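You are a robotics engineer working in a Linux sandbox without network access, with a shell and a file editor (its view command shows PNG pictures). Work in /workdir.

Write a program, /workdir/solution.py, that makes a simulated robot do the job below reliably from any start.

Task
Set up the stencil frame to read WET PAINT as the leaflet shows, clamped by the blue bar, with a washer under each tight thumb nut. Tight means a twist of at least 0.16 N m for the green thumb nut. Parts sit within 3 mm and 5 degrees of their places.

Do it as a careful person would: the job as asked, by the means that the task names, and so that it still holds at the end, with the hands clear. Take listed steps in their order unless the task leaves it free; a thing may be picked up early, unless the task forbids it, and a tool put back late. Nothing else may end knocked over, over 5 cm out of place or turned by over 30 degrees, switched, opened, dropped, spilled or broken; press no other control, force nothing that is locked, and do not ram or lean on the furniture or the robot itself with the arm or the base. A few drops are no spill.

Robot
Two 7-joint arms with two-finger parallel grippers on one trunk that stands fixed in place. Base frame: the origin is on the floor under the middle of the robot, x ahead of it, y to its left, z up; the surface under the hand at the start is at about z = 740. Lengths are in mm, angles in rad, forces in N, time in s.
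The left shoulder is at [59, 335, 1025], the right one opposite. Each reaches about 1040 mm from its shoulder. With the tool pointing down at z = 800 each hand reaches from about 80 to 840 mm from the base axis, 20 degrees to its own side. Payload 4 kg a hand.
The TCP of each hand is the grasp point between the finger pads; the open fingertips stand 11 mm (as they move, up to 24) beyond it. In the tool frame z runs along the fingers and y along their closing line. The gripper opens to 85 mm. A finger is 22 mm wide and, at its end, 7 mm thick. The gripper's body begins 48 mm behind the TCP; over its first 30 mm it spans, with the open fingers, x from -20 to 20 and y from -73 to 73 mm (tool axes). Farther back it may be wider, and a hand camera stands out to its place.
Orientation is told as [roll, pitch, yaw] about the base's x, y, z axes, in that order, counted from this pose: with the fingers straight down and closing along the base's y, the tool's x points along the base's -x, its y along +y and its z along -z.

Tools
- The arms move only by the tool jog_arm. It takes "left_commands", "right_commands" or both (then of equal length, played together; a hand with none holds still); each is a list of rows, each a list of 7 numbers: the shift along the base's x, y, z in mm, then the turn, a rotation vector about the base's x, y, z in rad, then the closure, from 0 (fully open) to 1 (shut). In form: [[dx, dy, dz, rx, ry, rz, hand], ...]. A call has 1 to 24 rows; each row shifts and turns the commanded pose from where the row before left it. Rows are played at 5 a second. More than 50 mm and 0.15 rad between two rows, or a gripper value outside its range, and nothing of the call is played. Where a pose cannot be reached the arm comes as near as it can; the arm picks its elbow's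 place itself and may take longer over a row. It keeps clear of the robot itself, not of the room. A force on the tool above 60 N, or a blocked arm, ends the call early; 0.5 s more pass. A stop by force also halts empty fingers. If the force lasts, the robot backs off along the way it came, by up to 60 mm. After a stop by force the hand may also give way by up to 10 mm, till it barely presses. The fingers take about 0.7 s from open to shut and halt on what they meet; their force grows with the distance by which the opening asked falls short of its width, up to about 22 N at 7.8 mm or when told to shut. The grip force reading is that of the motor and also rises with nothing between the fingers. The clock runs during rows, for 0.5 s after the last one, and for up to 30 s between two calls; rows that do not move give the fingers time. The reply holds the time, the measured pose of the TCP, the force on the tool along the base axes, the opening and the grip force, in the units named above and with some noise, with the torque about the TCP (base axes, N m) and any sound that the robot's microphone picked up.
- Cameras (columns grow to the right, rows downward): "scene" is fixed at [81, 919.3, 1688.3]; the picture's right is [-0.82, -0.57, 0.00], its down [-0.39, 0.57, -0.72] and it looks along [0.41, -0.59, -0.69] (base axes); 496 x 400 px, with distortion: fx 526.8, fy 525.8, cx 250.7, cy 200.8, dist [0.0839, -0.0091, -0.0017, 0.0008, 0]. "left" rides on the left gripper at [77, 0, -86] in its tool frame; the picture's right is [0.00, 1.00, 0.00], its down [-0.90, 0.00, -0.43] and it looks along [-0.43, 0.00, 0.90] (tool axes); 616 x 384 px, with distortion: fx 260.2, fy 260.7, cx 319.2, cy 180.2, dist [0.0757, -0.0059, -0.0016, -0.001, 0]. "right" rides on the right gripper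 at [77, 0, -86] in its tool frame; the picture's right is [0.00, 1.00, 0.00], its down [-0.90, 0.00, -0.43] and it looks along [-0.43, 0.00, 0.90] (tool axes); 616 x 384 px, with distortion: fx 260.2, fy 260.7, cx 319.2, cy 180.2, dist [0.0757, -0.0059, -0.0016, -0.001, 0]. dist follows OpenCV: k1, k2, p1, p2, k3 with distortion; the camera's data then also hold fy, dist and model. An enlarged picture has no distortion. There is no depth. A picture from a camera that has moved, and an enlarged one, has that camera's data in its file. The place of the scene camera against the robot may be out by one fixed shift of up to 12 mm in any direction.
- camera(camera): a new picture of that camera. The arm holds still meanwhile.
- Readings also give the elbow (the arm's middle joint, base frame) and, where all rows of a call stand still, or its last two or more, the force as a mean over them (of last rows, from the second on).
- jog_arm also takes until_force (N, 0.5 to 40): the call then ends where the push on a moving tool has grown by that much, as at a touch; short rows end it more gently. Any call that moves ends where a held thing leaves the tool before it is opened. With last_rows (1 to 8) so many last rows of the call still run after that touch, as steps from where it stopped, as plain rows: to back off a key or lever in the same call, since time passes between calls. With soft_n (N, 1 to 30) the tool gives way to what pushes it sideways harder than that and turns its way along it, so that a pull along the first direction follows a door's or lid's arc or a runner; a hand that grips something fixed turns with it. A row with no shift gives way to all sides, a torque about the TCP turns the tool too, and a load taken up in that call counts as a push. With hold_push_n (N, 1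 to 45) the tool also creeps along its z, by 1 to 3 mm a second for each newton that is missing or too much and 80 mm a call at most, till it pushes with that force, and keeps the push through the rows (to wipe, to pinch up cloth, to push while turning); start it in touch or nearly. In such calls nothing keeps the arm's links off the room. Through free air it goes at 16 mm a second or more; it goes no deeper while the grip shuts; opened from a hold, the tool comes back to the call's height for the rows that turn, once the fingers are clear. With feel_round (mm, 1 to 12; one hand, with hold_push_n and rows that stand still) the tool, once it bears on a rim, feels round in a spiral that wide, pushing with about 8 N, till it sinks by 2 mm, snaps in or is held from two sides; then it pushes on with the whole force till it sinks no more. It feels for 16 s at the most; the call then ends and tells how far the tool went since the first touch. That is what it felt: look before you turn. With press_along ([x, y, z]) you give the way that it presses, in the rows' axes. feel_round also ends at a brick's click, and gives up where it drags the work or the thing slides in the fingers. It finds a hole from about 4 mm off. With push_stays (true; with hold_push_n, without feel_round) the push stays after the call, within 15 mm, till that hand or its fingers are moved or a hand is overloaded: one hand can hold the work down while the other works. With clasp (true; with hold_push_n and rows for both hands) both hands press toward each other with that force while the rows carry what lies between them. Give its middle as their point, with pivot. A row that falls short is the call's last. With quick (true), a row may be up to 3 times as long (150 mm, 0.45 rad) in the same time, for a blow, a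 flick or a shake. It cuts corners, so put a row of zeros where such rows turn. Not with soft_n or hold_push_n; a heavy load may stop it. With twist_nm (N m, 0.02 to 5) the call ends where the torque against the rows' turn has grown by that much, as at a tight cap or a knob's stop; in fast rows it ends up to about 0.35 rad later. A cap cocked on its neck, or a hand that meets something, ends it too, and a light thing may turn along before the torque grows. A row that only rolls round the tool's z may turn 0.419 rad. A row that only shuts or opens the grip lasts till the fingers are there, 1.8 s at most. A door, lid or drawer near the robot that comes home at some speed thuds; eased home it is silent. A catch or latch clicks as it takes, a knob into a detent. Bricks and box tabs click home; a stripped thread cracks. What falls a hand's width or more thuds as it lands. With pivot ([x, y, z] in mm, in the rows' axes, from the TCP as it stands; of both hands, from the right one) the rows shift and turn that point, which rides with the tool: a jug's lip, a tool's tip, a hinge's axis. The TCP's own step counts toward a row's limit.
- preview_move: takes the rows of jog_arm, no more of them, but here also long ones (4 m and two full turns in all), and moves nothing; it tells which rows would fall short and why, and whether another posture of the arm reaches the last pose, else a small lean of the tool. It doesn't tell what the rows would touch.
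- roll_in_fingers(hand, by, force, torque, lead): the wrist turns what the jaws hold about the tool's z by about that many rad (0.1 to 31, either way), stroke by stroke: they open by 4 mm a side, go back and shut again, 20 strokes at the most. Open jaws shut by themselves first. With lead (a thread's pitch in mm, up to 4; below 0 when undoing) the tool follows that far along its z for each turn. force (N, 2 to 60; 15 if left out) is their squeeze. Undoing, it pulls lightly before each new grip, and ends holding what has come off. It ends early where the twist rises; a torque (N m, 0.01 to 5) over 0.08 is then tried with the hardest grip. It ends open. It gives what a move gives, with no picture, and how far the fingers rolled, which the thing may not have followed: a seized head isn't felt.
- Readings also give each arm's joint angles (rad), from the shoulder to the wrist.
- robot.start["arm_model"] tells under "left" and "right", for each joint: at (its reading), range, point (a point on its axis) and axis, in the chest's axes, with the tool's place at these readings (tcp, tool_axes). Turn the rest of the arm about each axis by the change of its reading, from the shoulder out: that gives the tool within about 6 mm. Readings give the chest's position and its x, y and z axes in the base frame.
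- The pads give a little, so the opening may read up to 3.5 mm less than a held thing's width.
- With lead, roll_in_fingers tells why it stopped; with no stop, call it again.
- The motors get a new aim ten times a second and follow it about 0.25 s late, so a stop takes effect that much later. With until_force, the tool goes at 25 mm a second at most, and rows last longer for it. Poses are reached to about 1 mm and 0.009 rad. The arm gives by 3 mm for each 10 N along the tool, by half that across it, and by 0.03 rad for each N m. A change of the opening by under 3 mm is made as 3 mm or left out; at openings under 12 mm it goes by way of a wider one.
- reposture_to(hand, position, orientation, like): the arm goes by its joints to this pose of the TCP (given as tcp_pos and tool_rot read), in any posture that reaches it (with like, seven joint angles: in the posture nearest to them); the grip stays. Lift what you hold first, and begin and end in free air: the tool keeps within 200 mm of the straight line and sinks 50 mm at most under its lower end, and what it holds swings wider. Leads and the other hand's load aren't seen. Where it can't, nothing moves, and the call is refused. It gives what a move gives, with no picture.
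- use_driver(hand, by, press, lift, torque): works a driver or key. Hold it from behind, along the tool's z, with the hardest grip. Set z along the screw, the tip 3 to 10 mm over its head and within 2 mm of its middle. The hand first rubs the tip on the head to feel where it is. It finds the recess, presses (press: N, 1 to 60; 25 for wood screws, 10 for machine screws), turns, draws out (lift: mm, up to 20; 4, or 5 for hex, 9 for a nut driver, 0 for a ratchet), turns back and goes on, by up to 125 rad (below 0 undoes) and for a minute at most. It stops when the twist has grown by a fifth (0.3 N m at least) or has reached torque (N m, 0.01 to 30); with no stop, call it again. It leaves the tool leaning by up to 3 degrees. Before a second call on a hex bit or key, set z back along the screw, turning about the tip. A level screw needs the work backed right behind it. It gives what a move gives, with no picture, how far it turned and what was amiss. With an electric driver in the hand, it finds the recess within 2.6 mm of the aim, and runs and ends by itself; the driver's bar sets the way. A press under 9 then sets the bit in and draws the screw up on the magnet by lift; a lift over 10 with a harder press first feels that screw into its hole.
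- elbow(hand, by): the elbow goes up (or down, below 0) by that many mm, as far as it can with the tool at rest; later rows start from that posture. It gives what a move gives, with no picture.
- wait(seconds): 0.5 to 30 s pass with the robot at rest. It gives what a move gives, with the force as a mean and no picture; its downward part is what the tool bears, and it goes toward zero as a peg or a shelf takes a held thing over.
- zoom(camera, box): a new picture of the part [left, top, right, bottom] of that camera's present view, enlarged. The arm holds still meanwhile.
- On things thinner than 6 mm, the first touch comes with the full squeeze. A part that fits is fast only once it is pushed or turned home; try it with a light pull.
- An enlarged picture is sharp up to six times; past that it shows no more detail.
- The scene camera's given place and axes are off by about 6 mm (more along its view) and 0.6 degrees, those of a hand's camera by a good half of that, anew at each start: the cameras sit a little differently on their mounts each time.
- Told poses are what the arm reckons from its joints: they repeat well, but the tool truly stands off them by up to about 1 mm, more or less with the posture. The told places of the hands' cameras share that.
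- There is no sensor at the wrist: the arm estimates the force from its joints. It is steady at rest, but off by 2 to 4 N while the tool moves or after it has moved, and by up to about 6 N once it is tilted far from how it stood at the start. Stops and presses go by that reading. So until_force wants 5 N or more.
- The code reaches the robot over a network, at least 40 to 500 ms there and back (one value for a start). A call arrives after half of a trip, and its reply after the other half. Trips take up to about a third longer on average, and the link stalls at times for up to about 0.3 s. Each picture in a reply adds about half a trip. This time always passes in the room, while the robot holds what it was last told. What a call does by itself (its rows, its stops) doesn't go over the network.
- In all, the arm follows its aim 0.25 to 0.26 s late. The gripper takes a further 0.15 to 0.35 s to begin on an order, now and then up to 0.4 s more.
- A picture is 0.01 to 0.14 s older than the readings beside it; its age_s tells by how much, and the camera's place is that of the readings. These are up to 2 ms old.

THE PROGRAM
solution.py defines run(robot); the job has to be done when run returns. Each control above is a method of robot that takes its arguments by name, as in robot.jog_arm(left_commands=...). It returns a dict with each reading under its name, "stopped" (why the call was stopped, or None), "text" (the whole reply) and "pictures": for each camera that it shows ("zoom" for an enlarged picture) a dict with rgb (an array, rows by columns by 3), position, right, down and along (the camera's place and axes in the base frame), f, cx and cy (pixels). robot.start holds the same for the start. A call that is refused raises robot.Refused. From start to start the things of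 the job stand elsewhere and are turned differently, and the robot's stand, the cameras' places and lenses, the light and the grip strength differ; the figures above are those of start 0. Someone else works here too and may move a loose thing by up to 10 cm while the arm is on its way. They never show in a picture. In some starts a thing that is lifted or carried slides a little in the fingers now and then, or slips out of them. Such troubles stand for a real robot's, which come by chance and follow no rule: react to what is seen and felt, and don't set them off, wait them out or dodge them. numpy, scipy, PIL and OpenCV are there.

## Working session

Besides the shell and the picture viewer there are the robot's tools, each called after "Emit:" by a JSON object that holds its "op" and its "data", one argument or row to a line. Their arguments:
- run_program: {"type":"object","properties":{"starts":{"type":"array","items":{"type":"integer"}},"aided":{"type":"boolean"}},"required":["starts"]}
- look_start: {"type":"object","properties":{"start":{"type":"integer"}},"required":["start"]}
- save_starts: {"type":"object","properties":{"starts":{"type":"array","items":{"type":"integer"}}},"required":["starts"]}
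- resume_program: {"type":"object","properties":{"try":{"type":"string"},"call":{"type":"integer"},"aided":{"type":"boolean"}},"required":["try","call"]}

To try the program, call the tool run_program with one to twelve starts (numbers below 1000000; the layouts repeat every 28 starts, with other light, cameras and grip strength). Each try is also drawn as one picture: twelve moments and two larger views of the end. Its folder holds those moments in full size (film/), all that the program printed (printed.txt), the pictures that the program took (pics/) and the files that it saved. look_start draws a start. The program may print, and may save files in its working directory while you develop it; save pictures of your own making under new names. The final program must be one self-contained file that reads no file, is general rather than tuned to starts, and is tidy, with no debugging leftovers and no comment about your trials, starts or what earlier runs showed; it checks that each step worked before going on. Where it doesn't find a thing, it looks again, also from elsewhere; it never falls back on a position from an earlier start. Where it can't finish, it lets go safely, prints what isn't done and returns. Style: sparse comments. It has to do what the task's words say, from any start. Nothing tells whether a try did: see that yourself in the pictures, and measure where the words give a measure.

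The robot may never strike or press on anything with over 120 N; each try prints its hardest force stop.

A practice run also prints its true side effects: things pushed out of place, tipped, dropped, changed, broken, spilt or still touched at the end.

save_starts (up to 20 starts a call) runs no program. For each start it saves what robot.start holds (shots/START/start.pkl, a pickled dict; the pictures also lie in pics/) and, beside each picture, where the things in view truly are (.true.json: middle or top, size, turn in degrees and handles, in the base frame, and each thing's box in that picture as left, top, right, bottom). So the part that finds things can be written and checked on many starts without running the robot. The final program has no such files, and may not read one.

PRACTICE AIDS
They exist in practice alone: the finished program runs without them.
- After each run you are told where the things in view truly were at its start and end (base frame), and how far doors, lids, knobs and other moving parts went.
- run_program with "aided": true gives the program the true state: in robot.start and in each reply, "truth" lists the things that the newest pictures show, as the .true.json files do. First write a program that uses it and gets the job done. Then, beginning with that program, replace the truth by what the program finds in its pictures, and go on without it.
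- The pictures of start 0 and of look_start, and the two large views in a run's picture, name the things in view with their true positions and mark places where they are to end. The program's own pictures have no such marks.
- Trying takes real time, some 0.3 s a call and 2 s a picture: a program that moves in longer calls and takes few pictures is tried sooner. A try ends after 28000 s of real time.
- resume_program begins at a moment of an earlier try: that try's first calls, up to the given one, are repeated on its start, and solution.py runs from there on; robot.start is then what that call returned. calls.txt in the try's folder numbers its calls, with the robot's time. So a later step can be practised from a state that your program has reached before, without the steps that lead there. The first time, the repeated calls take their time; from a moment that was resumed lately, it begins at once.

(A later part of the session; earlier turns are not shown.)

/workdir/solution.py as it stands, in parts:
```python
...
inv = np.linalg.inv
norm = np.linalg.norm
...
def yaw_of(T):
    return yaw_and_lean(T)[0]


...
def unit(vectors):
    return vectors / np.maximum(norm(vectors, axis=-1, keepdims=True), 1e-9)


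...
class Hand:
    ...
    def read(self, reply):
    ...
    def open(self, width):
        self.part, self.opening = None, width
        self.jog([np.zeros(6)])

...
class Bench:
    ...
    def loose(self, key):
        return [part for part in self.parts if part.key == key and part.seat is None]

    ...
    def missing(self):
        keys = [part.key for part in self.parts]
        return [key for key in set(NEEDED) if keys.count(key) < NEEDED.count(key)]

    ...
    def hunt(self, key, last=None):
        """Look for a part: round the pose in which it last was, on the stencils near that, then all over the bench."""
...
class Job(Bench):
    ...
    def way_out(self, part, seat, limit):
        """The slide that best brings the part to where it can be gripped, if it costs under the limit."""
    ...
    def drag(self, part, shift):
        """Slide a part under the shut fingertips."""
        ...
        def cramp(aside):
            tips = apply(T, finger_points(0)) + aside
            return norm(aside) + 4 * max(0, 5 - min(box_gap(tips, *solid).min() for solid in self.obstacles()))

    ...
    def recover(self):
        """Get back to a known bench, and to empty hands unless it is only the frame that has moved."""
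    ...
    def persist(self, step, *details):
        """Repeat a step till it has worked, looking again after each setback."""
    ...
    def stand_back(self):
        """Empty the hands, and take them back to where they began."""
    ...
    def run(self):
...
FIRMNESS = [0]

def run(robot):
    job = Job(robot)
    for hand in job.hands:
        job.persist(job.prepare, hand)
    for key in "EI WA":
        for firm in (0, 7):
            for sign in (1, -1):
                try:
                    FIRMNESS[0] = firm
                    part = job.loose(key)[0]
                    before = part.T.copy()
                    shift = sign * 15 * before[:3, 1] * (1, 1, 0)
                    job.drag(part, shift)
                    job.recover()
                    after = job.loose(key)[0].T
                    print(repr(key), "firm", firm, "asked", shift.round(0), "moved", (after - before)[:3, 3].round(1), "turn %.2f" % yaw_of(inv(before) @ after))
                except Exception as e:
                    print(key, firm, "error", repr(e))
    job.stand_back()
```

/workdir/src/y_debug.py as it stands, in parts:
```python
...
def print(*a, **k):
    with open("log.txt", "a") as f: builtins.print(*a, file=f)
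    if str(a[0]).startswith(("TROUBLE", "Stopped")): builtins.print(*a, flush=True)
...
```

Emit:
{"op": "run_program", "data": {
  "starts": [84,79],
  "aided": true
}}

```text
start 84: the program ran to its end; ended at 328 s after 230 calls; force stops 0; side effects: none; picture: runs/069_start84/film.png
truly, at the start (base frame, mm): stencil frame middle [566.0, 131.0, 761.0], turned -94.0 degrees; letter stencil middle [684.0, -20.0, 748.0], turned -97.0 degrees; letter stencil middle [683.0, 238.0, 748.0], turned -83.0 degrees; letter stencil middle [743.0, -167.0, 748.0], turned -96.0 degrees; blank stencil middle [698.0, 125.0, 748.0], turned -89.0 degrees; letter stencil middle [813.0, 348.0, 748.0], turned 72.0 degrees; letter stencil middle [683.0, -99.0, 748.0], turned -85.0 degrees; letter stencil middle [685.0, 179.0, 748.0], turned -92.0 degrees; letter stencil middle [719.0, 329.0, 748.0], turned 8.0 degrees; letter stencil middle [698.0, 48.0, 748.0], turned -82.0 degrees; blue clamp bar middle [376.0, 69.0, 746.0], turned 101.0 degrees; steel washer middle [611.0, 423.0, 757.0], turned 82.0 degrees; steel washer middle [496.0, -147.0, 757.0], turned 90.0 degrees; green thumb nut middle [613.0, 509.0, 748.0], turned -25.0 degrees; green thumb nut middle [544.0, -200.0, 748.0], turned -59.0 degrees; red spout cap middle [465.0, 640.0, 748.0], turned 90.0 degrees
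truly, at the end (base frame, mm): stencil frame middle [566.0, 131.0, 761.0], turned -94.0 degrees; letter stencil middle [681.0, -22.0, 748.0], turned -97.0 degrees; letter stencil middle [681.0, 237.0, 748.0], turned -83.0 degrees; letter stencil middle [743.0, -167.0, 748.0], turned -96.0 degrees; blank stencil middle [701.0, 125.0, 748.0], turned -89.0 degrees; letter stencil middle [813.0, 348.0, 748.0], turned 72.0 degrees; letter stencil middle [632.0, -110.0, 748.0], turned -84.0 degrees; letter stencil middle [687.0, 178.0, 748.0], turned -92.0 degrees; letter stencil middle [719.0, 329.0, 748.0], turned 8.0 degrees; letter stencil middle [698.0, 48.0, 748.0], turned -82.0 degrees; blue clamp bar middle [376.0, 69.0, 746.0], turned 101.0 degrees; steel washer middle [611.0, 423.0, 757.0], turned 82.0 degrees; steel washer middle [496.0, -147.0, 757.0], turned 90.0 degrees; green thumb nut middle [613.0, 509.0, 748.0], turned -25.0 degrees; green thumb nut middle [544.0, -200.0, 748.0], turned -59.0 degrees; red spout cap middle [465.0, 640.0, 748.0], turned 90.0 degrees
   tips 742.8 -> 742.9 lean 0.00 left
'E' firm 0 asked [15.  2. -0.] moved [ 0.1 -0.5  0.5] turn 0.00
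   tips 742.6 -> 742.6 lean 0.01 left
'E' firm 0 asked [-15.  -2.   0.] moved [-2.  -0.5  0.2] turn -0.00
   tips 742.6 -> 742.6 lean 0.00 left
'E' firm 7 asked [15.  2.  0.] moved [11.6  0.9 -0.1] turn 0.00
   tips 742.8 -> 742.7 lean 0.01 left
'E' firm 7 asked [-15.  -2.  -0.] moved [-11.8  -1.9   0.1] turn 0.00
   tips 742.7 -> 742.6 lean 0.00 left
'I' firm 0 asked [15. -1. -0.] moved [ 1.  -0.6  0.7] turn 0.00
   tips 742.5 -> 742.8 lean 0.00 left
'I' firm 0 asked [-15.   1.   0.] moved [-1.4 -0.1  0.1] turn -0.00
   tips 742.5 -> 742.2 lean 0.00 left
'I' firm 7 asked [15. -1.  0.] moved [12.3 -1.2  0. ] turn 0.00
   tips 742.8 -> 742.5 lean 0.01 left
'I' firm 7 asked [-15.   1.   0.] moved [-10.8  -0.1  -0. ] turn 0.00
   tips 743.0 -> 742.6 lean 0.00 left
' ' firm 0 asked [15.  0. -0.] moved [ 0.8 -0.6  0.7] turn 0.00
   tips 742.7 -> 742.7 lean 0.00 left
' ' firm 0 asked [-15.  -0.  -0.] moved [-2.2 -0.2 -0.1] turn 0.00
   tips 742.7 -> 742.4 lean 0.00 left
' ' firm 7 asked [15.  0. -0.] moved [13.8  0.3 -0.1] turn -0.00
   tips 742.5 -> 742.2 lean 0.00 left
' ' firm 7 asked [-15.  -0.  -0.] moved [-10.   -0.    0.2] turn 0.00
   tips 742.1 -> 741.7 lean 0.20 left
'W' firm 0 asked [15. -2. -0.] moved [ 6.6 -1.2  0.3] turn -0.00
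   tips 741.9 -> 742.1 lean 0.20 left
'W' firm 0 asked [-15.   2.  -0.] moved [-12.8   1.7  -0. ] turn -0.00
   tips 742.0 -> 741.8 lean 0.20 left
'W' firm 7 asked [15. -2.  0.] moved [14.2 -2.8  0. ] turn 0.00
   tips 741.7 -> 741.4 lean 0.21 left
'W' firm 7 asked [-15.   2.  -0.] moved [-11.5   0.4  -0.1] turn -0.00
   tips 741.7 -> 742.0 lean 0.20 left
'A' firm 0 asked [15.  1. -0.] moved [9.2 1.  0.6] turn 0.00
A 0 error Trouble("the A stencil isn't as it was")
A 7 error IndexError('list index out of range')
A 7 error IndexError('list index out of range')

start 79: the program ran to its end; ended at 403 s after 242 calls; force stops 0; side effects: none; picture: runs/069_start79/film.png
truly, at the start (base frame, mm): stencil frame middle [563.0, 136.0, 761.0], turned -91.0 degrees; letter stencil middle [696.0, -18.0, 748.0], turned -88.0 degrees; letter stencil middle [704.0, 249.0, 748.0], turned -78.0 degrees; letter stencil middle [670.0, -209.0, 748.0], turned -28.0 degrees; blank stencil middle [702.0, 113.0, 748.0], turned -97.0 degrees; letter stencil middle [732.0, 493.0, 748.0], turned -9.0 degrees; letter stencil middle [649.0, -105.0, 748.0], turned 4.0 degrees; letter stencil middle [670.0, 180.0, 748.0], turned -92.0 degrees; letter stencil middle [693.0, 384.0, 748.0], turned -170.0 degrees; letter stencil middle [700.0, 41.0, 748.0], turned -79.0 degrees; blue clamp bar middle [446.0, 40.0, 746.0], turned -81.0 degrees; steel washer middle [618.0, 405.0, 757.0], turned 67.0 degrees; steel washer middle [585.0, -142.0, 757.0], turned 104.0 degrees; green thumb nut middle [553.0, 400.0, 748.0], turned -8.0 degrees; green thumb nut middle [532.0, -198.0, 748.0], turned 93.0 degrees; orange end disc middle [520.0, -340.0, 745.0], turned 90.0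 degrees
truly, at the end (base frame, mm): stencil frame middle [563.0, 136.0, 761.0], turned -91.0 degrees; letter stencil middle [701.0, -21.0, 748.0], turned -88.0 degrees; letter stencil middle [707.0, 249.0, 748.0], turned -78.0 degrees; letter stencil middle [670.0, -209.0, 748.0], turned -28.0 degrees; blank stencil middle [703.0, 112.0, 748.0], turned -97.0 degrees; letter stencil middle [732.0, 493.0, 748.0], turned -9.0 degrees; letter stencil middle [652.0, -106.0, 748.0], turned 4.0 degrees; letter stencil middle [696.0, 167.0, 748.0], turned -93.0 degrees; letter stencil middle [693.0, 384.0, 748.0], turned -170.0 degrees; letter stencil middle [700.0, 41.0, 748.0], turned -79.0 degrees; blue clamp bar middle [446.0, 40.0, 746.0], turned -81.0 degrees; steel washer middle [618.0, 405.0, 757.0], turned 67.0 degrees; steel washer middle [585.0, -142.0, 757.0], turned 104.0 degrees; green thumb nut middle [553.0, 400.0, 748.0], turned -8.0 degrees; green thumb nut middle [532.0, -198.0, 748.0], turned 93.0 degrees; orange end disc middle [520.0, -340.0, 745.0], turned 90.0 degrees
   tips 742.3 -> 742.8 lean 0.00 left
'E' firm 0 asked [15.  3. -0.] moved [0.2 0.1 0.7] turn 0.00
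   tips 742.4 -> 742.4 lean 0.00 left
'E' firm 0 asked [-15.  -3.  -0.] moved [-1.9 -0.3  0. ] turn -0.00
   tips 742.6 -> 742.4 lean 0.01 left
'E' firm 7 asked [15.  3.  0.] moved [13.6  2.4 -0.1] turn -0.00
   tips 742.8 -> 742.6 lean 0.01 left
'E' firm 7 asked [-15.  -3.  -0.] moved [-9.2 -2.5  0.1] turn 0.00
   tips 742.5 -> 742.7 lean 0.00 left
'I' firm 0 asked [15. -1. -0.] moved [-0.4  0.1  0.5] turn 0.00
   tips 741.9 -> 742.2 lean 0.01 left
'I' firm 0 asked [-15.   1.   0.] moved [-1.7  0.2  0.1] turn -0.00
I 7 error Trouble("the I stencil isn't as it was")
I 7 error IndexError('list index out of range')
   tips 742.2 -> 742.3 lean 0.00 left
' ' firm 0 asked [15. -2. -0.] moved [0.2 0.2 0.2] turn 0.01
   tips 742.3 -> 742.5 lean 0.00 left
' ' firm 0 asked [-15.   2.  -0.] moved [-2.4 -0.1  0.2] turn -0.00
   tips 742.5 -> 742.3 lean 0.00 left
' ' firm 7 asked [15. -2. -0.] moved [12.9 -1.  -0.9] turn -0.00
   tips 742.1 -> 742.3 lean 0.01 left
' ' firm 7 asked [-15.   2.   0.] moved [-9.9  0.7  0.1] turn 0.00
   tips 741.2 -> 740.8 lean 0.20 left
'W' firm 0 asked [15.  0. -0.] moved [12.9  0.8 -0.1] turn 0.00
   tips 741.2 -> 741.4 lean 0.20 left
'W' firm 0 asked [-15.  -0.   0.] moved [-11.7  -0.7  -0.7] turn 0.00
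   tips 741.5 -> 741.0 lean 0.20 left
'W' firm 7 asked [15.  0. -0.] moved [15.3 -1.3 -0.1] turn -0.00
   tips 741.7 -> 741.1 lean 0.21 left
'W' firm 7 asked [-15.  -0.   0.] moved [-11.5  -1.2   0.8] turn 0.00
   tips 741.5 -> 741.6 lean 0.20 left
'A' firm 0 asked [-1. 15.  0.] moved [-1.  13.1  0.4] turn -0.00
   tips 741.2 -> 741.4 lean 0.21 left
'A' firm 0 asked [  1. -15.  -0.] moved [ -0.2 -11.9  -0.1] turn -0.00
   tips 741.9 -> 741.5 lean 0.21 left
'A' firm 7 asked [-1. 15.  0.] moved [ 1.3 12.1  0.2] turn -0.00
   tips 741.9 -> 741.4 lean 0.20 left
'A' firm 7 asked [  1. -15.  -0.] moved [  2.2 -14.   -0.2] turn -0.00
```

```bash
cd /workdir && python - <<'E'
s=open('/workdir/solution.py').read()
s=s[:s.index("def run(robot):")]+'''def run(robot):
    job = Job(robot)
    for hand in job.hands:
        job.persist(job.prepare, hand)
    def pick(key, side):
        return max(job.loose(key), key=lambda p: side * p.T[1, 3])
    jobs = [("P", 1, 7, None), ("T", -1, 7, None)]
    for side in (1, -1):
        jobs += [("nut", side, 0, (-30, 0, 0)), ("nut", side, 7, (-30, 0, 0)), ("nut", side, 7, (30, 0, 0))]
    jobs += [("bar", 1, 0, (-30, 0, 0)), ("bar", 1, 7, (-30, 0, 0)), ("bar", 1, 7, (30, 0, 0))]
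    for key, side, firm, shift in jobs:
        try:
            FIRMNESS[0] = firm
            if not job.loose(key):
                job.hunt(key)
            part = pick(key, side)
            before = part.T.copy()
            if shift is None:
                seat = [seat for k, seat in job.steps if k == key][-1]
                shift = job.way_out(part, seat, 400)
                if shift is not None and norm(shift) < 40:
                    shift = shift * 40 / norm(shift)
            shift = np.array(shift, float)
            job.drag(part, shift)
            job.recover()
            after = pick(key, side)
            print(repr(key), "firm", firm, "asked", shift.round(0), "moved", (after.T - before)[:3, 3].round(1), "turn %.2f" % yaw_of(inv(before) @ after.T), after.kind)
        except Exception as e:
            print(key, firm, "error", repr(e))
            job.recover()
    job.stand_back()
'''
open('/workdir/solution.py','w').write(s)
E
```

```text
(no output)
```

Emit:
{"op": "run_program", "data": {
  "starts": [84,85,66,67],
  "aided": true
}}

```text
start 84: the program ran to its end; ended at 272 s after 178 calls; force stops 0; side effects: none; picture: runs/070_start84/film.png
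truly, at the start (base frame, mm): stencil frame middle [566.0, 131.0, 761.0], turned -94.0 degrees; letter stencil middle [684.0, -20.0, 748.0], turned -97.0 degrees; letter stencil middle [683.0, 238.0, 748.0], turned -83.0 degrees; letter stencil middle [743.0, -167.0, 748.0], turned -96.0 degrees; blank stencil middle [698.0, 125.0, 748.0], turned -89.0 degrees; letter stencil middle [813.0, 348.0, 748.0], turned 72.0 degrees; letter stencil middle [683.0, -99.0, 748.0], turned -85.0 degrees; letter stencil middle [685.0, 179.0, 748.0], turned -92.0 degrees; letter stencil middle [719.0, 329.0, 748.0], turned 8.0 degrees; letter stencil middle [698.0, 48.0, 748.0], turned -82.0 degrees; blue clamp bar middle [376.0, 69.0, 746.0], turned 101.0 degrees; steel washer middle [611.0, 423.0, 757.0], turned 82.0 degrees; steel washer middle [496.0, -147.0, 757.0], turned 90.0 degrees; green thumb nut middle [613.0, 509.0, 748.0], turned -25.0 degrees; green thumb nut middle [544.0, -200.0, 748.0], turned -59.0 degrees; red spout cap middle [465.0, 640.0, 748.0], turned 90.0 degrees
truly, at the end (base frame, mm): stencil frame middle [566.0, 131.0, 761.0], turned -94.0 degrees; letter stencil middle [684.0, -20.0, 748.0], turned -97.0 degrees; letter stencil middle [683.0, 238.0, 748.0], turned -83.0 degrees; letter stencil middle [711.0, -185.0, 748.0], turned -96.0 degrees; blank stencil middle [698.0, 125.0, 748.0], turned -89.0 degrees; letter stencil middle [759.0, 408.0, 748.0], turned 71.0 degrees; letter stencil middle [683.0, -99.0, 748.0], turned -85.0 degrees; letter stencil middle [685.0, 179.0, 748.0], turned -92.0 degrees; letter stencil middle [719.0, 329.0, 748.0], turned 8.0 degrees; letter stencil middle [698.0, 48.0, 748.0], turned -82.0 degrees; blue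 clamp bar middle [378.0, 71.0, 746.0], turned 105.0 degrees; steel washer middle [611.0, 423.0, 757.0], turned 82.0 degrees; steel washer middle [496.0, -147.0, 757.0], turned 90.0 degrees; green thumb nut middle [526.0, 475.0, 748.0], turned -26.0 degrees; green thumb nut middle [534.0, -200.0, 748.0], turned -57.0 degrees; red spout cap middle [465.0, 640.0, 748.0], turned 90.0 degrees
   tips 741.2 -> 740.1 lean 0.42 left
'P' firm 7 asked [-64.  64.   0.] moved [-51.9  60.   -0.4] turn -0.01 stencil
   tips 741.0 -> 740.7 lean 0.01 right
'T' firm 7 asked [-35. -20.   0.] moved [-31.1 -17.3   0.6] turn 0.00 stencil
'nut' firm 0 asked [-30.   0.   0.] moved [-79.6 -34.8   0.2] turn 0.00 nut
   tips 756.6 -> 756.6 lean 0.01 left
'nut' firm 7 asked [-30.   0.   0.] moved [-22.4   0.6  -0.1] turn -0.00 nut
   tips 756.9 -> 757.1 lean 0.00 left
'nut' firm 7 asked [30.  0.  0.] moved [16.   0.4  0. ] turn -0.00 nut
   tips 755.1 -> 755.2 lean 0.01 right
'nut' firm 0 asked [-30.   0.   0.] moved [-2.1  0.3  0.6] turn -0.00 nut
   tips 755.0 -> 754.9 lean 0.01 right
'nut' firm 7 asked [-30.   0.   0.] moved [-21.8   1.2  -0. ] turn 0.00 nut
   tips 755.3 -> 755.7 lean 0.01 right
'nut' firm 7 asked [30.  0.  0.] moved [14.6 -1.1  0. ] turn 0.00 nut
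   tips 751.0 -> 751.0 lean 0.00 right
'bar' firm 0 asked [-30.   0.   0.] moved [-1.3  0.3 -0.3] turn -0.00 bar
   tips 751.3 -> 751.4 lean 0.01 right
'bar' firm 7 asked [-30.   0.   0.] moved [-25.7   0.2   0.1] turn -0.06 bar
   tips 751.0 -> 751.0 lean 0.00 right
'bar' firm 7 asked [30.  0.  0.] moved [28.1  2.1 -0. ] turn 0.13 bar

start 85: the program ran to its end; ended at 265 s after 179 calls; force stops 0; side effects: none; picture: runs/070_start85/film.png
truly, at the start (base frame, mm): stencil frame middle [576.0, 231.0, 761.0], turned -89.0 degrees; letter stencil middle [696.0, 81.0, 748.0], turned -94.0 degrees; letter stencil middle [681.0, 337.0, 748.0], turned -91.0 degrees; letter stencil middle [770.0, -80.0, 748.0], turned 55.0 degrees; blank stencil middle [697.0, 195.0, 748.0], turned -92.0 degrees; letter stencil middle [761.0, 503.0, 748.0], turned 53.0 degrees; letter stencil middle [689.0, 15.0, 748.0], turned -101.0 degrees; letter stencil middle [689.0, 256.0, 748.0], turned -84.0 degrees; letter stencil middle [686.0, 396.0, 748.0], turned -85.0 degrees; letter stencil middle [693.0, 139.0, 748.0], turned -89.0 degrees; blue clamp bar middle [397.0, 197.0, 746.0], turned -81.0 degrees; steel washer middle [653.0, 508.0, 757.0], turned 59.0 degrees; steel washer middle [632.0, -83.0, 757.0], turned 86.0 degrees; green thumb nut middle [593.0, 572.0, 748.0], turned -135.0 degrees; green thumb nut middle [507.0, -52.0, 748.0], turned 99.0 degrees; washer rest middle [632.0, -83.0, 748.0], turned -94.0 degrees
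truly, at the end (base frame, mm): stencil frame middle [576.0, 231.0, 761.0], turned -89.0 degrees; letter stencil middle [696.0, 81.0, 748.0], turned -94.0 degrees; letter stencil middle [681.0, 337.0, 748.0], turned -91.0 degrees; letter stencil middle [741.0, -97.0, 748.0], turned 56.0 degrees; blank stencil middle [697.0, 195.0, 748.0], turned -92.0 degrees; letter stencil middle [724.0, 526.0, 748.0], turned 53.0 degrees; letter stencil middle [689.0, 15.0, 748.0], turned -101.0 degrees; letter stencil middle [689.0, 256.0, 748.0], turned -84.0 degrees; letter stencil middle [686.0, 396.0, 748.0], turned -85.0 degrees; letter stencil middle [693.0, 139.0, 748.0], turned -89.0 degrees; blue clamp bar middle [396.0, 197.0, 746.0], turned -84.0 degrees; steel washer middle [653.0, 508.0, 757.0], turned 59.0 degrees; steel washer middle [632.0, -83.0, 757.0], turned 86.0 degrees; green thumb nut middle [579.0, 575.0, 751.0], turned -131.0 degrees; green thumb nut middle [498.0, -50.0, 748.0], turned 98.0 degrees; washer rest middle [632.0, -83.0, 748.0], turned -94.0 degrees
   tips 741.6 -> 741.1 lean 0.21 left
'P' firm 7 asked [-43.  25.   0.] moved [-35.8  23.5   0.1] turn -0.01 stencil
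   tips 740.2 -> 739.9 lean 0.22 right
'T' firm 7 asked [-35. -20.   0.] moved [-27.  -19.2  -0.5] turn 0.01 stencil
   tips 756.3 -> 756.5 lean 0.00 left
'nut' firm 0 asked [-30.   0.   0.] moved [-4.8  1.1  0.5] turn 0.00 nut
   tips 756.5 -> 756.3 lean 0.01 left
'nut' firm 7 asked [-30.   0.   0.] moved [-22.2  -0.1  -0. ] turn -0.00 nut
   tips 756.7 -> 752.7 lean 0.01 left
'nut' firm 7 asked [30.  0.  0.] moved [15.5  3.1 -0.4] turn 0.33 nut on its side
   tips 755.0 -> 754.6 lean 0.00 right
'nut' firm 0 asked [-30.   0.   0.] moved [-2.9 -2.4  0.6] turn -0.00 nut
   tips 755.2 -> 755.8 lean 0.01 right
'nut' firm 7 asked [-30.   0.   0.] moved [-18.6   1.6  -0. ] turn -0.00 nut
   tips 755.4 -> 756.0 lean 0.00 right
'nut' firm 7 asked [30.  0.  0.] moved [12.9  0.9 -0. ] turn -0.00 nut
   tips 752.4 -> 752.2 lean 0.00 left
'bar' firm 0 asked [-30.   0.   0.] moved [-0.7 -0.3 -1. ] turn 0.00 bar
   tips 752.5 -> 752.4 lean 0.01 left
'bar' firm 7 asked [-30.   0.   0.] moved [-27.6  -0.6   0.3] turn 0.04 bar
   tips 752.0 -> 752.0 lean 0.01 left
'bar' firm 7 asked [30.  0.  0.] moved [27.3  1.3 -0.2] turn -0.10 bar

start 66: the program ran to its end; ended at 299 s after 181 calls; force stops 0; side effects: none; picture: runs/070_start66/film.png
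truly, at the start (base frame, mm): stencil frame middle [564.0, 161.0, 761.0], turned -90.0 degrees; letter stencil middle [684.0, 26.0, 748.0], turned -95.0 degrees; letter stencil middle [680.0, 297.0, 748.0], turned -86.0 degrees; letter stencil middle [804.0, -196.0, 748.0], turned 130.0 degrees; blank stencil middle [693.0, 157.0, 748.0], turned -92.0 degrees; letter stencil middle [691.0, 474.0, 748.0], turned -58.0 degrees; letter stencil middle [669.0, -94.0, 748.0], turned -116.0 degrees; letter stencil middle [678.0, 225.0, 748.0], turned -105.0 degrees; letter stencil middle [715.0, 361.0, 748.0], turned -80.0 degrees; letter stencil middle [676.0, 99.0, 748.0], turned -87.0 degrees; blue clamp bar middle [456.0, 106.0, 746.0], turned -93.0 degrees; steel washer middle [585.0, 477.0, 757.0], turned 92.0 degrees; steel washer middle [563.0, -116.0, 757.0], turned 101.0 degrees; green thumb nut middle [436.0, 380.0, 748.0], turned 80.0 degrees; green thumb nut middle [572.0, -192.0, 748.0], turned 124.0 degrees; orange end disc middle [520.0, -290.0, 745.0], turned 90.0 degrees
truly, at the end (base frame, mm): stencil frame middle [564.0, 161.0, 761.0], turned -90.0 degrees; letter stencil middle [684.0, 26.0, 748.0], turned -95.0 degrees; letter stencil middle [680.0, 297.0, 748.0], turned -86.0 degrees; letter stencil middle [750.0, -228.0, 748.0], turned 130.0 degrees; blank stencil middle [693.0, 157.0, 748.0], turned -92.0 degrees; letter stencil middle [656.0, 474.0, 748.0], turned -58.0 degrees; letter stencil middle [669.0, -94.0, 748.0], turned -116.0 degrees; letter stencil middle [678.0, 225.0, 748.0], turned -105.0 degrees; letter stencil middle [715.0, 361.0, 748.0], turned -80.0 degrees; letter stencil middle [676.0, 99.0, 748.0], turned -87.0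 degrees; blue clamp bar middle [457.0, 108.0, 746.0], turned -99.0 degrees; steel washer middle [585.0, 477.0, 757.0], turned 92.0 degrees; steel washer middle [563.0, -116.0, 757.0], turned 101.0 degrees; green thumb nut middle [492.0, 333.0, 751.0], turned 81.0 degrees; green thumb nut middle [559.0, -194.0, 748.0], turned 128.0 degrees; orange end disc middle [520.0, -290.0, 745.0], turned 90.0 degrees
   tips 742.6 -> 742.6 lean 0.01 left
'P' firm 7 asked [-40.   0.   0.] moved [-36.1   0.5   0.2] turn 0.00 stencil
   tips 740.4 -> 739.8 lean 0.22 right
'T' firm 7 asked [-61. -35.   0.] moved [-52.7 -30.    0.6] turn 0.00 stencil
   tips 756.3 -> 756.4 lean 0.01 left
'nut' firm 0 asked [-30.   0.   0.] moved [-3.9  0.2  0.3] turn -0.00 nut
'nut' firm 7 asked [-30.   0.   0.] moved [ 43.9 -48.1  -0.1] turn 0.00 nut
   tips 756.6 -> 753.7 lean 0.00 left
'nut' firm 7 asked [30.  0.  0.] moved [17.3  0.9 -0.2] turn 0.09 nut on its side
   tips 755.7 -> 755.7 lean 0.00 right
'nut' firm 0 asked [-30.   0.   0.] moved [-1.5  1.6  0.6] turn 0.00 nut
   tips 755.7 -> 755.0 lean 0.00 right
'nut' firm 7 asked [-30.   0.   0.] moved [-21.1   2.4  -0.2] turn 2.92 nut on its side
   tips 765.1 -> 755.3 lean 0.00 right
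'nut' firm 7 asked [30.  0.  0.] moved [13.  -4.3  0.1] turn -2.92 nut
   tips 751.7 -> 751.7 lean 0.00 right
'bar' firm 0 asked [-30.   0.   0.] moved [ 0.4  1.4 -0.9] turn 0.00 bar
   tips 751.4 -> 751.3 lean 0.00 right
'bar' firm 7 asked [-30.   0.   0.] moved [-26.1   2.5   0.2] turn -0.02 bar
   tips 751.8 -> 751.6 lean 0.00 right
'bar' firm 7 asked [30.  0.  0.] moved [27.8  0.3  0.3] turn -0.08 bar

start 67: the program ran to its end; ended at 256 s after 180 calls; force stops 0; side effects: none; picture: runs/070_start67/film.png
truly, at the start (base frame, mm): stencil frame middle [603.0, 173.0, 761.0], turned -86.0 degrees; letter stencil middle [735.0, 13.0, 748.0], turned -84.0 degrees; letter stencil middle [718.0, 308.0, 748.0], turned -84.0 degrees; letter stencil middle [768.0, -179.0, 748.0], turned 108.0 degrees; blank stencil middle [735.0, 156.0, 748.0], turned -83.0 degrees; letter stencil middle [601.0, 508.0, 748.0], turned -117.0 degrees; letter stencil middle [726.0, -101.0, 748.0], turned -109.0 degrees; letter stencil middle [751.0, 217.0, 748.0], turned -88.0 degrees; letter stencil middle [750.0, 378.0, 748.0], turned -103.0 degrees; letter stencil middle [722.0, 91.0, 748.0], turned -84.0 degrees; blue clamp bar middle [436.0, 183.0, 746.0], turned -85.0 degrees; steel washer middle [690.0, 446.0, 757.0], turned 102.0 degrees; steel washer middle [557.0, -101.0, 757.0], turned 109.0 degrees; green thumb nut middle [470.0, 437.0, 748.0], turned -117.0 degrees; green thumb nut middle [473.0, -161.0, 748.0], turned 130.0 degrees; orange end disc middle [570.0, -290.0, 745.0], turned 90.0 degrees
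truly, at the end (base frame, mm): stencil frame middle [603.0, 173.0, 761.0], turned -86.0 degrees; letter stencil middle [735.0, 13.0, 748.0], turned -84.0 degrees; letter stencil middle [718.0, 308.0, 748.0], turned -84.0 degrees; letter stencil middle [712.0, -212.0, 748.0], turned 108.0 degrees; blank stencil middle [735.0, 156.0, 748.0], turned -83.0 degrees; letter stencil middle [637.0, 507.0, 748.0], turned -117.0 degrees; letter stencil middle [726.0, -101.0, 748.0], turned -109.0 degrees; letter stencil middle [751.0, 217.0, 748.0], turned -88.0 degrees; letter stencil middle [750.0, 378.0, 748.0], turned -103.0 degrees; letter stencil middle [722.0, 91.0, 748.0], turned -84.0 degrees; blue clamp bar middle [440.0, 184.0, 746.0], turned -84.0 degrees; steel washer middle [690.0, 446.0, 757.0], turned 102.0 degrees; steel washer middle [557.0, -101.0, 757.0], turned 109.0 degrees; green thumb nut middle [463.0, 436.0, 748.0], turned -116.0 degrees; green thumb nut middle [461.0, -160.0, 748.0], turned 131.0 degrees; orange end disc middle [570.0, -290.0, 745.0], turned 90.0 degrees
   tips 743.1 -> 743.0 lean 0.00 left
'P' firm 7 asked [40.  0.  0.] moved [36.2 -0.1  0. ] turn -0.00 stencil
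   tips 740.4 -> 739.6 lean 0.21 right
'T' firm 7 asked [-61. -35.   0.] moved [-54.9 -34.2   0.1] turn 0.01 stencil
   tips 756.8 -> 757.0 lean 0.00 left
'nut' firm 0 asked [-30.   0.   0.] moved [-3.4 -0.6  0.2] turn 0.00 nut
   tips 756.5 -> 757.2 lean 0.01 left
'nut' firm 7 asked [-30.   0.   0.] moved [-11.8   1.1  -0. ] turn -0.00 nut
   tips 756.7 -> 755.3 lean 0.00 left
'nut' firm 7 asked [30.  0.  0.] moved [ 9.  -1.7  0. ] turn 0.00 nut
   tips 755.2 -> 755.2 lean 0.00 right
'nut' firm 0 asked [-30.   0.   0.] moved [-3.6 -0.6  0.5] turn -0.00 nut
   tips 755.0 -> 754.9 lean 0.01 right
'nut' firm 7 asked [-30.   0.   0.] moved [-19.9   0.8  -0. ] turn -0.00 nut
   tips 755.0 -> 755.5 lean 0.01 right
'nut' firm 7 asked [30.  0.  0.] moved [12.1 -0.4  0.1] turn 0.00 nut
   tips 752.6 -> 753.0 lean 0.00 left
'bar' firm 0 asked [-30.   0.   0.] moved [-0.  -0.7 -0.6] turn 0.00 bar
   tips 752.6 -> 752.6 lean 0.00 left
'bar' firm 7 asked [-30.   0.   0.] moved [-26.1  -1.8  -0. ] turn 0.12 bar
   tips 752.7 -> 752.5 lean 0.00 left
'bar' firm 7 asked [30.  0.  0.] moved [29.9  1.3  0.6] turn -0.10 bar
```

```bash
cd /workdir && grep -n "NUT\b" solution.py | sed -n 1,14p; sed -n 205,250p solution.py; python - <<'E'
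s=open('/workdir/solution.py').read()
old='''            return norm(aside) + 4 * max(0, 5'''
new='''            return norm(aside + BEHIND[0] * unit(shift)) + 4 * max(0, 5'''
assert old in s
s=s.replace(old,new)
s=s[:s.index("def run(robot):")]+'''BEHIND = [0]


def run(robot):
    job = Job(robot)
    for hand in job.hands:
        job.persist(job.prepare, hand)
    def pick(key, side):
        return max(job.loose(key), key=lambda p: side * p.T[1, 3])
    jobs = []
    for side in (1, -1):
        jobs += [("nut", side, 6, s) for s in ((-20, 0, 0), (20, 0, 0), (-14, 14 * side, 0), (14, -14 * side, 0), (-30, 0, 0), (30, 0, 0))]
    for key, side, behind, shift in jobs:
        try:
            FIRMNESS[0], BEHIND[0] = 7, behind
            if key in job.missing():
                job.hunt(key)
            part = pick(key, side)
            before = part.T.copy()
            shift = np.array(shift, float)
            job.drag(part, shift)
            job.recover()
            after = pick(key, side)
            print(repr(key), "behind", behind, "asked", shift.round(0), "moved", (after.T - before)[:3, 3].round(1), after.kind)
        except Exception as e:
            print(key, "error", repr(e))
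            job.recover()
    job.stand_back()
'''
open('/workdir/solution.py','w').write(s)
E
```

```text
227:NUT = Shape("nut", [
237:    edges = [each._replace(lie=lie) for each in NUT.edges]
241:NUTS = [NUT, tipped_nut("nut on its side", 0.84, 12.7, 25), tipped_nut("nut on its side", PI / 2, 13, 26),
751:        self.tipped = self.key == "nut" and shape is not NUT
977:        elif shape is NUT:
1040:        for shape, colour, size in ((STENCIL, "yellow", 36), (REST, "wood", 28), (NUT, "green", 24)):
1263:            shape, guess = (NUT if part.tipped else part.shape, part.T) if part.rest is None else (REST, part.rest)
1382:            views = [hand.zoom(apply(hand.T @ hand.grip, (0, 0, 8 * (part.shape is NUT))), 19)]
1432:                views = [hand.zoom(apply(frame @ seat, (0, 0, 8 * (shape is NUT))), 22)]
1433:            if shape is NUT:
1519:        if part.shape is NUT:
1583:        hand, seat = self.hover(NUT, nut.seat)
1674:        nut = sorted(self.seated(NUT), key=lambda part: part.seat[0, 3])[index]
    rows = np.vstack([plate.rows, face(np.c_[cuts[:, :2] + 1.8 * cuts[:, 2:], -cuts[:, 2:]], 2)])
    return STENCIL._replace(edges=[plate._replace(rows=rows, colour="any"), lip._replace(colour="any")])


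BAR = Shape("bar", [
    Edges(walls(np.vstack([line([(-202, -7.5), (202, -7.5)], 4), line([(202, -7.5), (202, 7.5)], 1.2),
                           line([(202, 7.5), (-202, 7.5)], 4), line([(-202, 7.5), (-202, -7.5)], 1.2)]), 0, 12),
          "blue"),
    Edges(face(np.vstack([circle(u, 0, -4.2, 16) for u in (-STUD_U, STUD_U)]), 12), "light"),
], [((-202, -7.5, 0), (202, 7.5, 12))], 6.0)

WASHER = Shape("washer", [
    Edges(walls(np.vstack([circle(0, 0, 10, 48), circle(0, 0, -3.4, 20)]), 0.3, 1.8), "any"),
], [((-10, -10, 0), (10, 10, 2))], 2.0, True)

RIDGE, UNDER_WASHER = ((-4, -17, 0), (4, 17, 16)), ((-10, -10, 16), (10, 10, 18))
REST = Shape("rest", [
    Edges(walls(oblong(-20, -20, 20, 20, 2.5, 2), 0, 6), "wood", 1, [RIDGE, UNDER_WASHER]),
    Edges(face(oblong(-4, -17, 4, 17, 1.5), 16), "any", 1, [UNDER_WASHER]),
], [((-20, -20, 0), (20, 20, 6)), RIDGE], 6.0)

DISC, COLLAR = ((-13, -13, 6.4), (13, 13, 16)), ((-5, -5, 0), (5, 5, 6.4))
NUT = Shape("nut", [
    Edges(np.vstack([walls(circle(0, 0, 12.8, 40), 6.4, 15.4), post(0, 0, 13, (9, 13))]), "green", 1, [COLLAR]),
    Edges(np.vstack([brim(circle(0, 0, 7.4, 32), 0, -1), post(0, 0, 7.4, (2, 4))]), "green", 1, [DISC]),
    Edges(np.vstack([face(circle(0, 0, -3.1, 16), 16), face(circle(0, 0, -3.1, 16), 0, -1)]), "light"),
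    Edges(face(circle(0, 0, 7.4, 24), 0, -1), "any"),
], [((-13, -13, 0), (13, 13, 16))], 16.0, True)


def tipped_nut(name, tilt, middle, top):
    lie = pose((0, 0, middle), lean=(0, tilt, 0)) @ pose((0, 0, -11))
    edges = [each._replace(lie=lie) for each in NUT.edges]
    return Shape(name, edges, [((-13, -13, 0), (13, 13, top))], middle, tilt == PI)


NUTS = [NUT, tipped_nut("nut on its side", 0.84, 12.7, 25), tipped_nut("nut on its side", PI / 2, 13, 26),
        tipped_nut("nut on its top", PI, 5, 16)]

PALM = ((-20, -73, -80), (20, 73, -48))


def tip_reach(opening):
    return np.interp(opening, [0, 12, 26, 42, 85], [24.0, 24.4, 23.8, 22.2, 10.7])
```

Emit:
{"op": "run_program", "data": {
  "starts": [85,66,67],
  "aided": true
}}

```text
start 85: the program ran to its end; ended at 253 s after 195 calls; force stops 0; side effects: none; picture: runs/071_start85/film.png
truly, at the start (base frame, mm): stencil frame middle [576.0, 231.0, 761.0], turned -89.0 degrees; letter stencil middle [696.0, 81.0, 748.0], turned -94.0 degrees; letter stencil middle [681.0, 337.0, 748.0], turned -91.0 degrees; letter stencil middle [770.0, -80.0, 748.0], turned 55.0 degrees; blank stencil middle [697.0, 195.0, 748.0], turned -92.0 degrees; letter stencil middle [761.0, 503.0, 748.0], turned 53.0 degrees; letter stencil middle [689.0, 15.0, 748.0], turned -101.0 degrees; letter stencil middle [689.0, 256.0, 748.0], turned -84.0 degrees; letter stencil middle [686.0, 396.0, 748.0], turned -85.0 degrees; letter stencil middle [693.0, 139.0, 748.0], turned -89.0 degrees; blue clamp bar middle [397.0, 197.0, 746.0], turned -81.0 degrees; steel washer middle [653.0, 508.0, 757.0], turned 59.0 degrees; steel washer middle [632.0, -83.0, 757.0], turned 86.0 degrees; green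 thumb nut middle [593.0, 572.0, 748.0], turned -135.0 degrees; green thumb nut middle [507.0, -52.0, 748.0], turned 99.0 degrees; washer rest middle [632.0, -83.0, 748.0], turned -94.0 degrees
truly, at the end (base frame, mm): stencil frame middle [576.0, 231.0, 761.0], turned -89.0 degrees; letter stencil middle [696.0, 81.0, 748.0], turned -94.0 degrees; letter stencil middle [681.0, 337.0, 748.0], turned -91.0 degrees; letter stencil middle [770.0, -80.0, 748.0], turned 55.0 degrees; blank stencil middle [697.0, 195.0, 748.0], turned -92.0 degrees; letter stencil middle [761.0, 503.0, 748.0], turned 53.0 degrees; letter stencil middle [689.0, 15.0, 748.0], turned -101.0 degrees; letter stencil middle [689.0, 256.0, 748.0], turned -84.0 degrees; letter stencil middle [686.0, 396.0, 748.0], turned -85.0 degrees; letter stencil middle [693.0, 139.0, 748.0], turned -89.0 degrees; blue clamp bar middle [397.0, 197.0, 746.0], turned -81.0 degrees; steel washer middle [653.0, 508.0, 757.0], turned 59.0 degrees; steel washer middle [632.0, -83.0, 757.0], turned 86.0 degrees; green thumb nut middle [587.0, 575.0, 748.0], turned -135.0 degrees; green thumb nut middle [507.0, -51.0, 748.0], turned 99.0 degrees; washer rest middle [632.0, -83.0, 748.0], turned -94.0 degrees
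   tips 756.6 -> 756.8 lean 0.01 left
'nut' behind 6 asked [-20.   0.   0.] moved [-12.6   1.1   0.5] nut
   tips 756.4 -> 756.3 lean 0.00 left
'nut' behind 6 asked [20.  0.  0.] moved [ 9.2  0.1 -0. ] nut
   tips 756.2 -> 756.5 lean 0.01 left
'nut' behind 6 asked [-14.  14.   0.] moved [-6.8  8.3  0. ] nut
   tips 756.2 -> 756.2 lean 0.01 left
'nut' behind 6 asked [ 14. -14.   0.] moved [ 8.2 -7.2  0. ] nut
   tips 756.4 -> 756.3 lean 0.01 left
'nut' behind 6 asked [-30.   0.   0.] moved [-18.9   1.3  -0. ] nut
   tips 756.4 -> 757.0 lean 0.00 left
'nut' behind 6 asked [30.  0.  0.] moved [14.9  0.  -0. ] nut
   tips 755.5 -> 755.2 lean 0.01 right
'nut' behind 6 asked [-20.   0.   0.] moved [-10.6  -0.9   0.5] nut
   tips 755.4 -> 755.5 lean 0.00 right
'nut' behind 6 asked [20.  0.  0.] moved [13.2 -0.3  0. ] nut
   tips 755.2 -> 755.0 lean 0.01 right
'nut' behind 6 asked [-14. -14.   0.] moved [-8.9 -8.3 -0.1] nut
   tips 755.3 -> 755.0 lean 0.00 right
'nut' behind 6 asked [14. 14.  0.] moved [8.2 7.8 0. ] nut
   tips 755.4 -> 755.4 lean 0.01 right
'nut' behind 6 asked [-30.   0.   0.] moved [-18.5   0.7   0.1] nut
   tips 755.3 -> 755.2 lean 0.00 right
'nut' behind 6 asked [30.  0.  0.] moved [17.7  0.2  0.1] nut

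start 66: the program ran to its end; ended at 297 s after 196 calls; force stops 0; side effects: none; picture: runs/071_start66/film.png
truly, at the start (base frame, mm): stencil frame middle [564.0, 161.0, 761.0], turned -90.0 degrees; letter stencil middle [684.0, 26.0, 748.0], turned -95.0 degrees; letter stencil middle [680.0, 297.0, 748.0], turned -86.0 degrees; letter stencil middle [804.0, -196.0, 748.0], turned 130.0 degrees; blank stencil middle [693.0, 157.0, 748.0], turned -92.0 degrees; letter stencil middle [691.0, 474.0, 748.0], turned -58.0 degrees; letter stencil middle [669.0, -94.0, 748.0], turned -116.0 degrees; letter stencil middle [678.0, 225.0, 748.0], turned -105.0 degrees; letter stencil middle [715.0, 361.0, 748.0], turned -80.0 degrees; letter stencil middle [676.0, 99.0, 748.0], turned -87.0 degrees; blue clamp bar middle [456.0, 106.0, 746.0], turned -93.0 degrees; steel washer middle [585.0, 477.0, 757.0], turned 92.0 degrees; steel washer middle [563.0, -116.0, 757.0], turned 101.0 degrees; green thumb nut middle [436.0, 380.0, 748.0], turned 80.0 degrees; green thumb nut middle [572.0, -192.0, 748.0], turned 124.0 degrees; orange end disc middle [520.0, -290.0, 745.0], turned 90.0 degrees
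truly, at the end (base frame, mm): stencil frame middle [564.0, 161.0, 761.0], turned -90.0 degrees; letter stencil middle [684.0, 26.0, 748.0], turned -95.0 degrees; letter stencil middle [680.0, 297.0, 748.0], turned -86.0 degrees; letter stencil middle [804.0, -196.0, 748.0], turned 130.0 degrees; blank stencil middle [693.0, 157.0, 748.0], turned -92.0 degrees; letter stencil middle [691.0, 474.0, 748.0], turned -58.0 degrees; letter stencil middle [669.0, -94.0, 748.0], turned -116.0 degrees; letter stencil middle [678.0, 225.0, 748.0], turned -105.0 degrees; letter stencil middle [715.0, 361.0, 748.0], turned -80.0 degrees; letter stencil middle [676.0, 99.0, 748.0], turned -87.0 degrees; blue clamp bar middle [456.0, 106.0, 746.0], turned -93.0 degrees; steel washer middle [585.0, 477.0, 757.0], turned 92.0 degrees; steel washer middle [563.0, -116.0, 757.0], turned 101.0 degrees; green thumb nut middle [434.0, 383.0, 748.0], turned 79.0 degrees; green thumb nut middle [639.0, -227.0, 748.0], turned 133.0 degrees; orange end disc middle [520.0, -290.0, 745.0], turned 90.0 degrees
   tips 757.1 -> 756.6 lean 0.01 left
'nut' behind 6 asked [-20.   0.   0.] moved [-11.1   0.5   0.3] nut
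   tips 756.7 -> 756.4 lean 0.00 left
'nut' behind 6 asked [20.  0.  0.] moved [11.   0.9 -0. ] nut
   tips 757.0 -> 756.9 lean 0.01 left
'nut' behind 6 asked [-14.  14.   0.] moved [-7.3  8.2 -0. ] nut
   tips 756.7 -> 756.9 lean 0.00 left
'nut' behind 6 asked [ 14. -14.   0.] moved [ 7.5 -7.   0. ] nut
   tips 756.4 -> 756.4 lean 0.01 left
'nut' behind 6 asked [-30.   0.   0.] moved [-18.8   0.6  -0. ] nut
   tips 756.6 -> 756.6 lean 0.01 left
'nut' behind 6 asked [30.  0.  0.] moved [17.4 -0.1  0. ] nut
   tips 755.4 -> 755.5 lean 0.01 right
'nut' behind 6 asked [-20.   0.   0.] moved [-9.2  1.8  0.5] nut
'nut' behind 6 asked [20.  0.  0.] moved [ 81.4 -34.2   0. ] nut
   tips 755.8 -> 755.7 lean 0.01 right
'nut' behind 6 asked [-14. -14.   0.] moved [-6.5 -8.5  0. ] nut
   tips 755.7 -> 755.6 lean 0.00 right
'nut' behind 6 asked [14. 14.  0.] moved [ 6.9  7.1 -0. ] nut
   tips 755.4 -> 755.3 lean 0.01 right
'nut' behind 6 asked [-30.   0.   0.] moved [-19.5   0.2  -0.1] nut
   tips 755.6 -> 755.8 lean 0.00 right
'nut' behind 6 asked [30.  0.  0.] moved [17.6 -0.1  0. ] nut

start 67: the program ran to its end; ended at 252 s after 197 calls; force stops 0; side effects: none; picture: runs/071_start67/film.png
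truly, at the start (base frame, mm): stencil frame middle [603.0, 173.0, 761.0], turned -86.0 degrees; letter stencil middle [735.0, 13.0, 748.0], turned -84.0 degrees; letter stencil middle [718.0, 308.0, 748.0], turned -84.0 degrees; letter stencil middle [768.0, -179.0, 748.0], turned 108.0 degrees; blank stencil middle [735.0, 156.0, 748.0], turned -83.0 degrees; letter stencil middle [601.0, 508.0, 748.0], turned -117.0 degrees; letter stencil middle [726.0, -101.0, 748.0], turned -109.0 degrees; letter stencil middle [751.0, 217.0, 748.0], turned -88.0 degrees; letter stencil middle [750.0, 378.0, 748.0], turned -103.0 degrees; letter stencil middle [722.0, 91.0, 748.0], turned -84.0 degrees; blue clamp bar middle [436.0, 183.0, 746.0], turned -85.0 degrees; steel washer middle [690.0, 446.0, 757.0], turned 102.0 degrees; steel washer middle [557.0, -101.0, 757.0], turned 109.0 degrees; green thumb nut middle [470.0, 437.0, 748.0], turned -117.0 degrees; green thumb nut middle [473.0, -161.0, 748.0], turned 130.0 degrees; orange end disc middle [570.0, -290.0, 745.0], turned 90.0 degrees
truly, at the end (base frame, mm): stencil frame middle [603.0, 173.0, 761.0], turned -86.0 degrees; letter stencil middle [735.0, 13.0, 748.0], turned -84.0 degrees; letter stencil middle [718.0, 308.0, 748.0], turned -84.0 degrees; letter stencil middle [768.0, -179.0, 748.0], turned 108.0 degrees; blank stencil middle [735.0, 156.0, 748.0], turned -83.0 degrees; letter stencil middle [601.0, 508.0, 748.0], turned -117.0 degrees; letter stencil middle [726.0, -101.0, 748.0], turned -109.0 degrees; letter stencil middle [751.0, 217.0, 748.0], turned -88.0 degrees; letter stencil middle [750.0, 378.0, 748.0], turned -103.0 degrees; letter stencil middle [722.0, 91.0, 748.0], turned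 -84.0 degrees; blue clamp bar middle [436.0, 183.0, 746.0], turned -85.0 degrees; steel washer middle [690.0, 446.0, 757.0], turned 102.0 degrees; steel washer middle [557.0, -101.0, 757.0], turned 109.0 degrees; green thumb nut middle [466.0, 440.0, 748.0], turned -118.0 degrees; green thumb nut middle [469.0, -161.0, 748.0], turned 126.0 degrees; orange end disc middle [570.0, -290.0, 745.0], turned 90.0 degrees
   tips 756.7 -> 756.6 lean 0.01 left
'nut' behind 6 asked [-20.   0.   0.] moved [-11.6  -0.1   0.6] nut
   tips 756.6 -> 756.5 lean 0.01 left
'nut' behind 6 asked [20.  0.  0.] moved [ 9.7 -0.5  0. ] nut
   tips 756.6 -> 756.6 lean 0.01 left
'nut' behind 6 asked [-14.  14.   0.] moved [-6.9  9.  -0. ] nut
   tips 756.4 -> 756.8 lean 0.00 left
'nut' behind 6 asked [ 14. -14.   0.] moved [ 6.8 -6.4  0. ] nut
   tips 756.6 -> 756.7 lean 0.00 left
'nut' behind 6 asked [-30.   0.   0.] moved [-17.6   0.3  -0. ] nut
   tips 756.6 -> 756.6 lean 0.00 left
'nut' behind 6 asked [30.  0.  0.] moved [16.2 -0.2  0.1] nut
   tips 755.3 -> 755.5 lean 0.01 right
'nut' behind 6 asked [-20.   0.   0.] moved [-11.3  -0.6   0.4] nut
   tips 755.2 -> 755.3 lean 0.01 right
'nut' behind 6 asked [20.  0.  0.] moved [10.2 -0.5  0.1] nut
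   tips 755.3 -> 755.2 lean 0.00 right
'nut' behind 6 asked [-14. -14.   0.] moved [-8.  -8.1 -0.1] nut
   tips 755.4 -> 755.4 lean 0.00 right
'nut' behind 6 asked [14. 14.  0.] moved [ 6.3  6.4 -0. ] nut
   tips 755.2 -> 755.0 lean 0.00 right
'nut' behind 6 asked [-30.   0.   0.] moved [-20.2   1.4   0. ] nut
   tips 755.6 -> 755.4 lean 0.01 right
'nut' behind 6 asked [30.  0.  0.] moved [19.1  0.   0. ] nut
```

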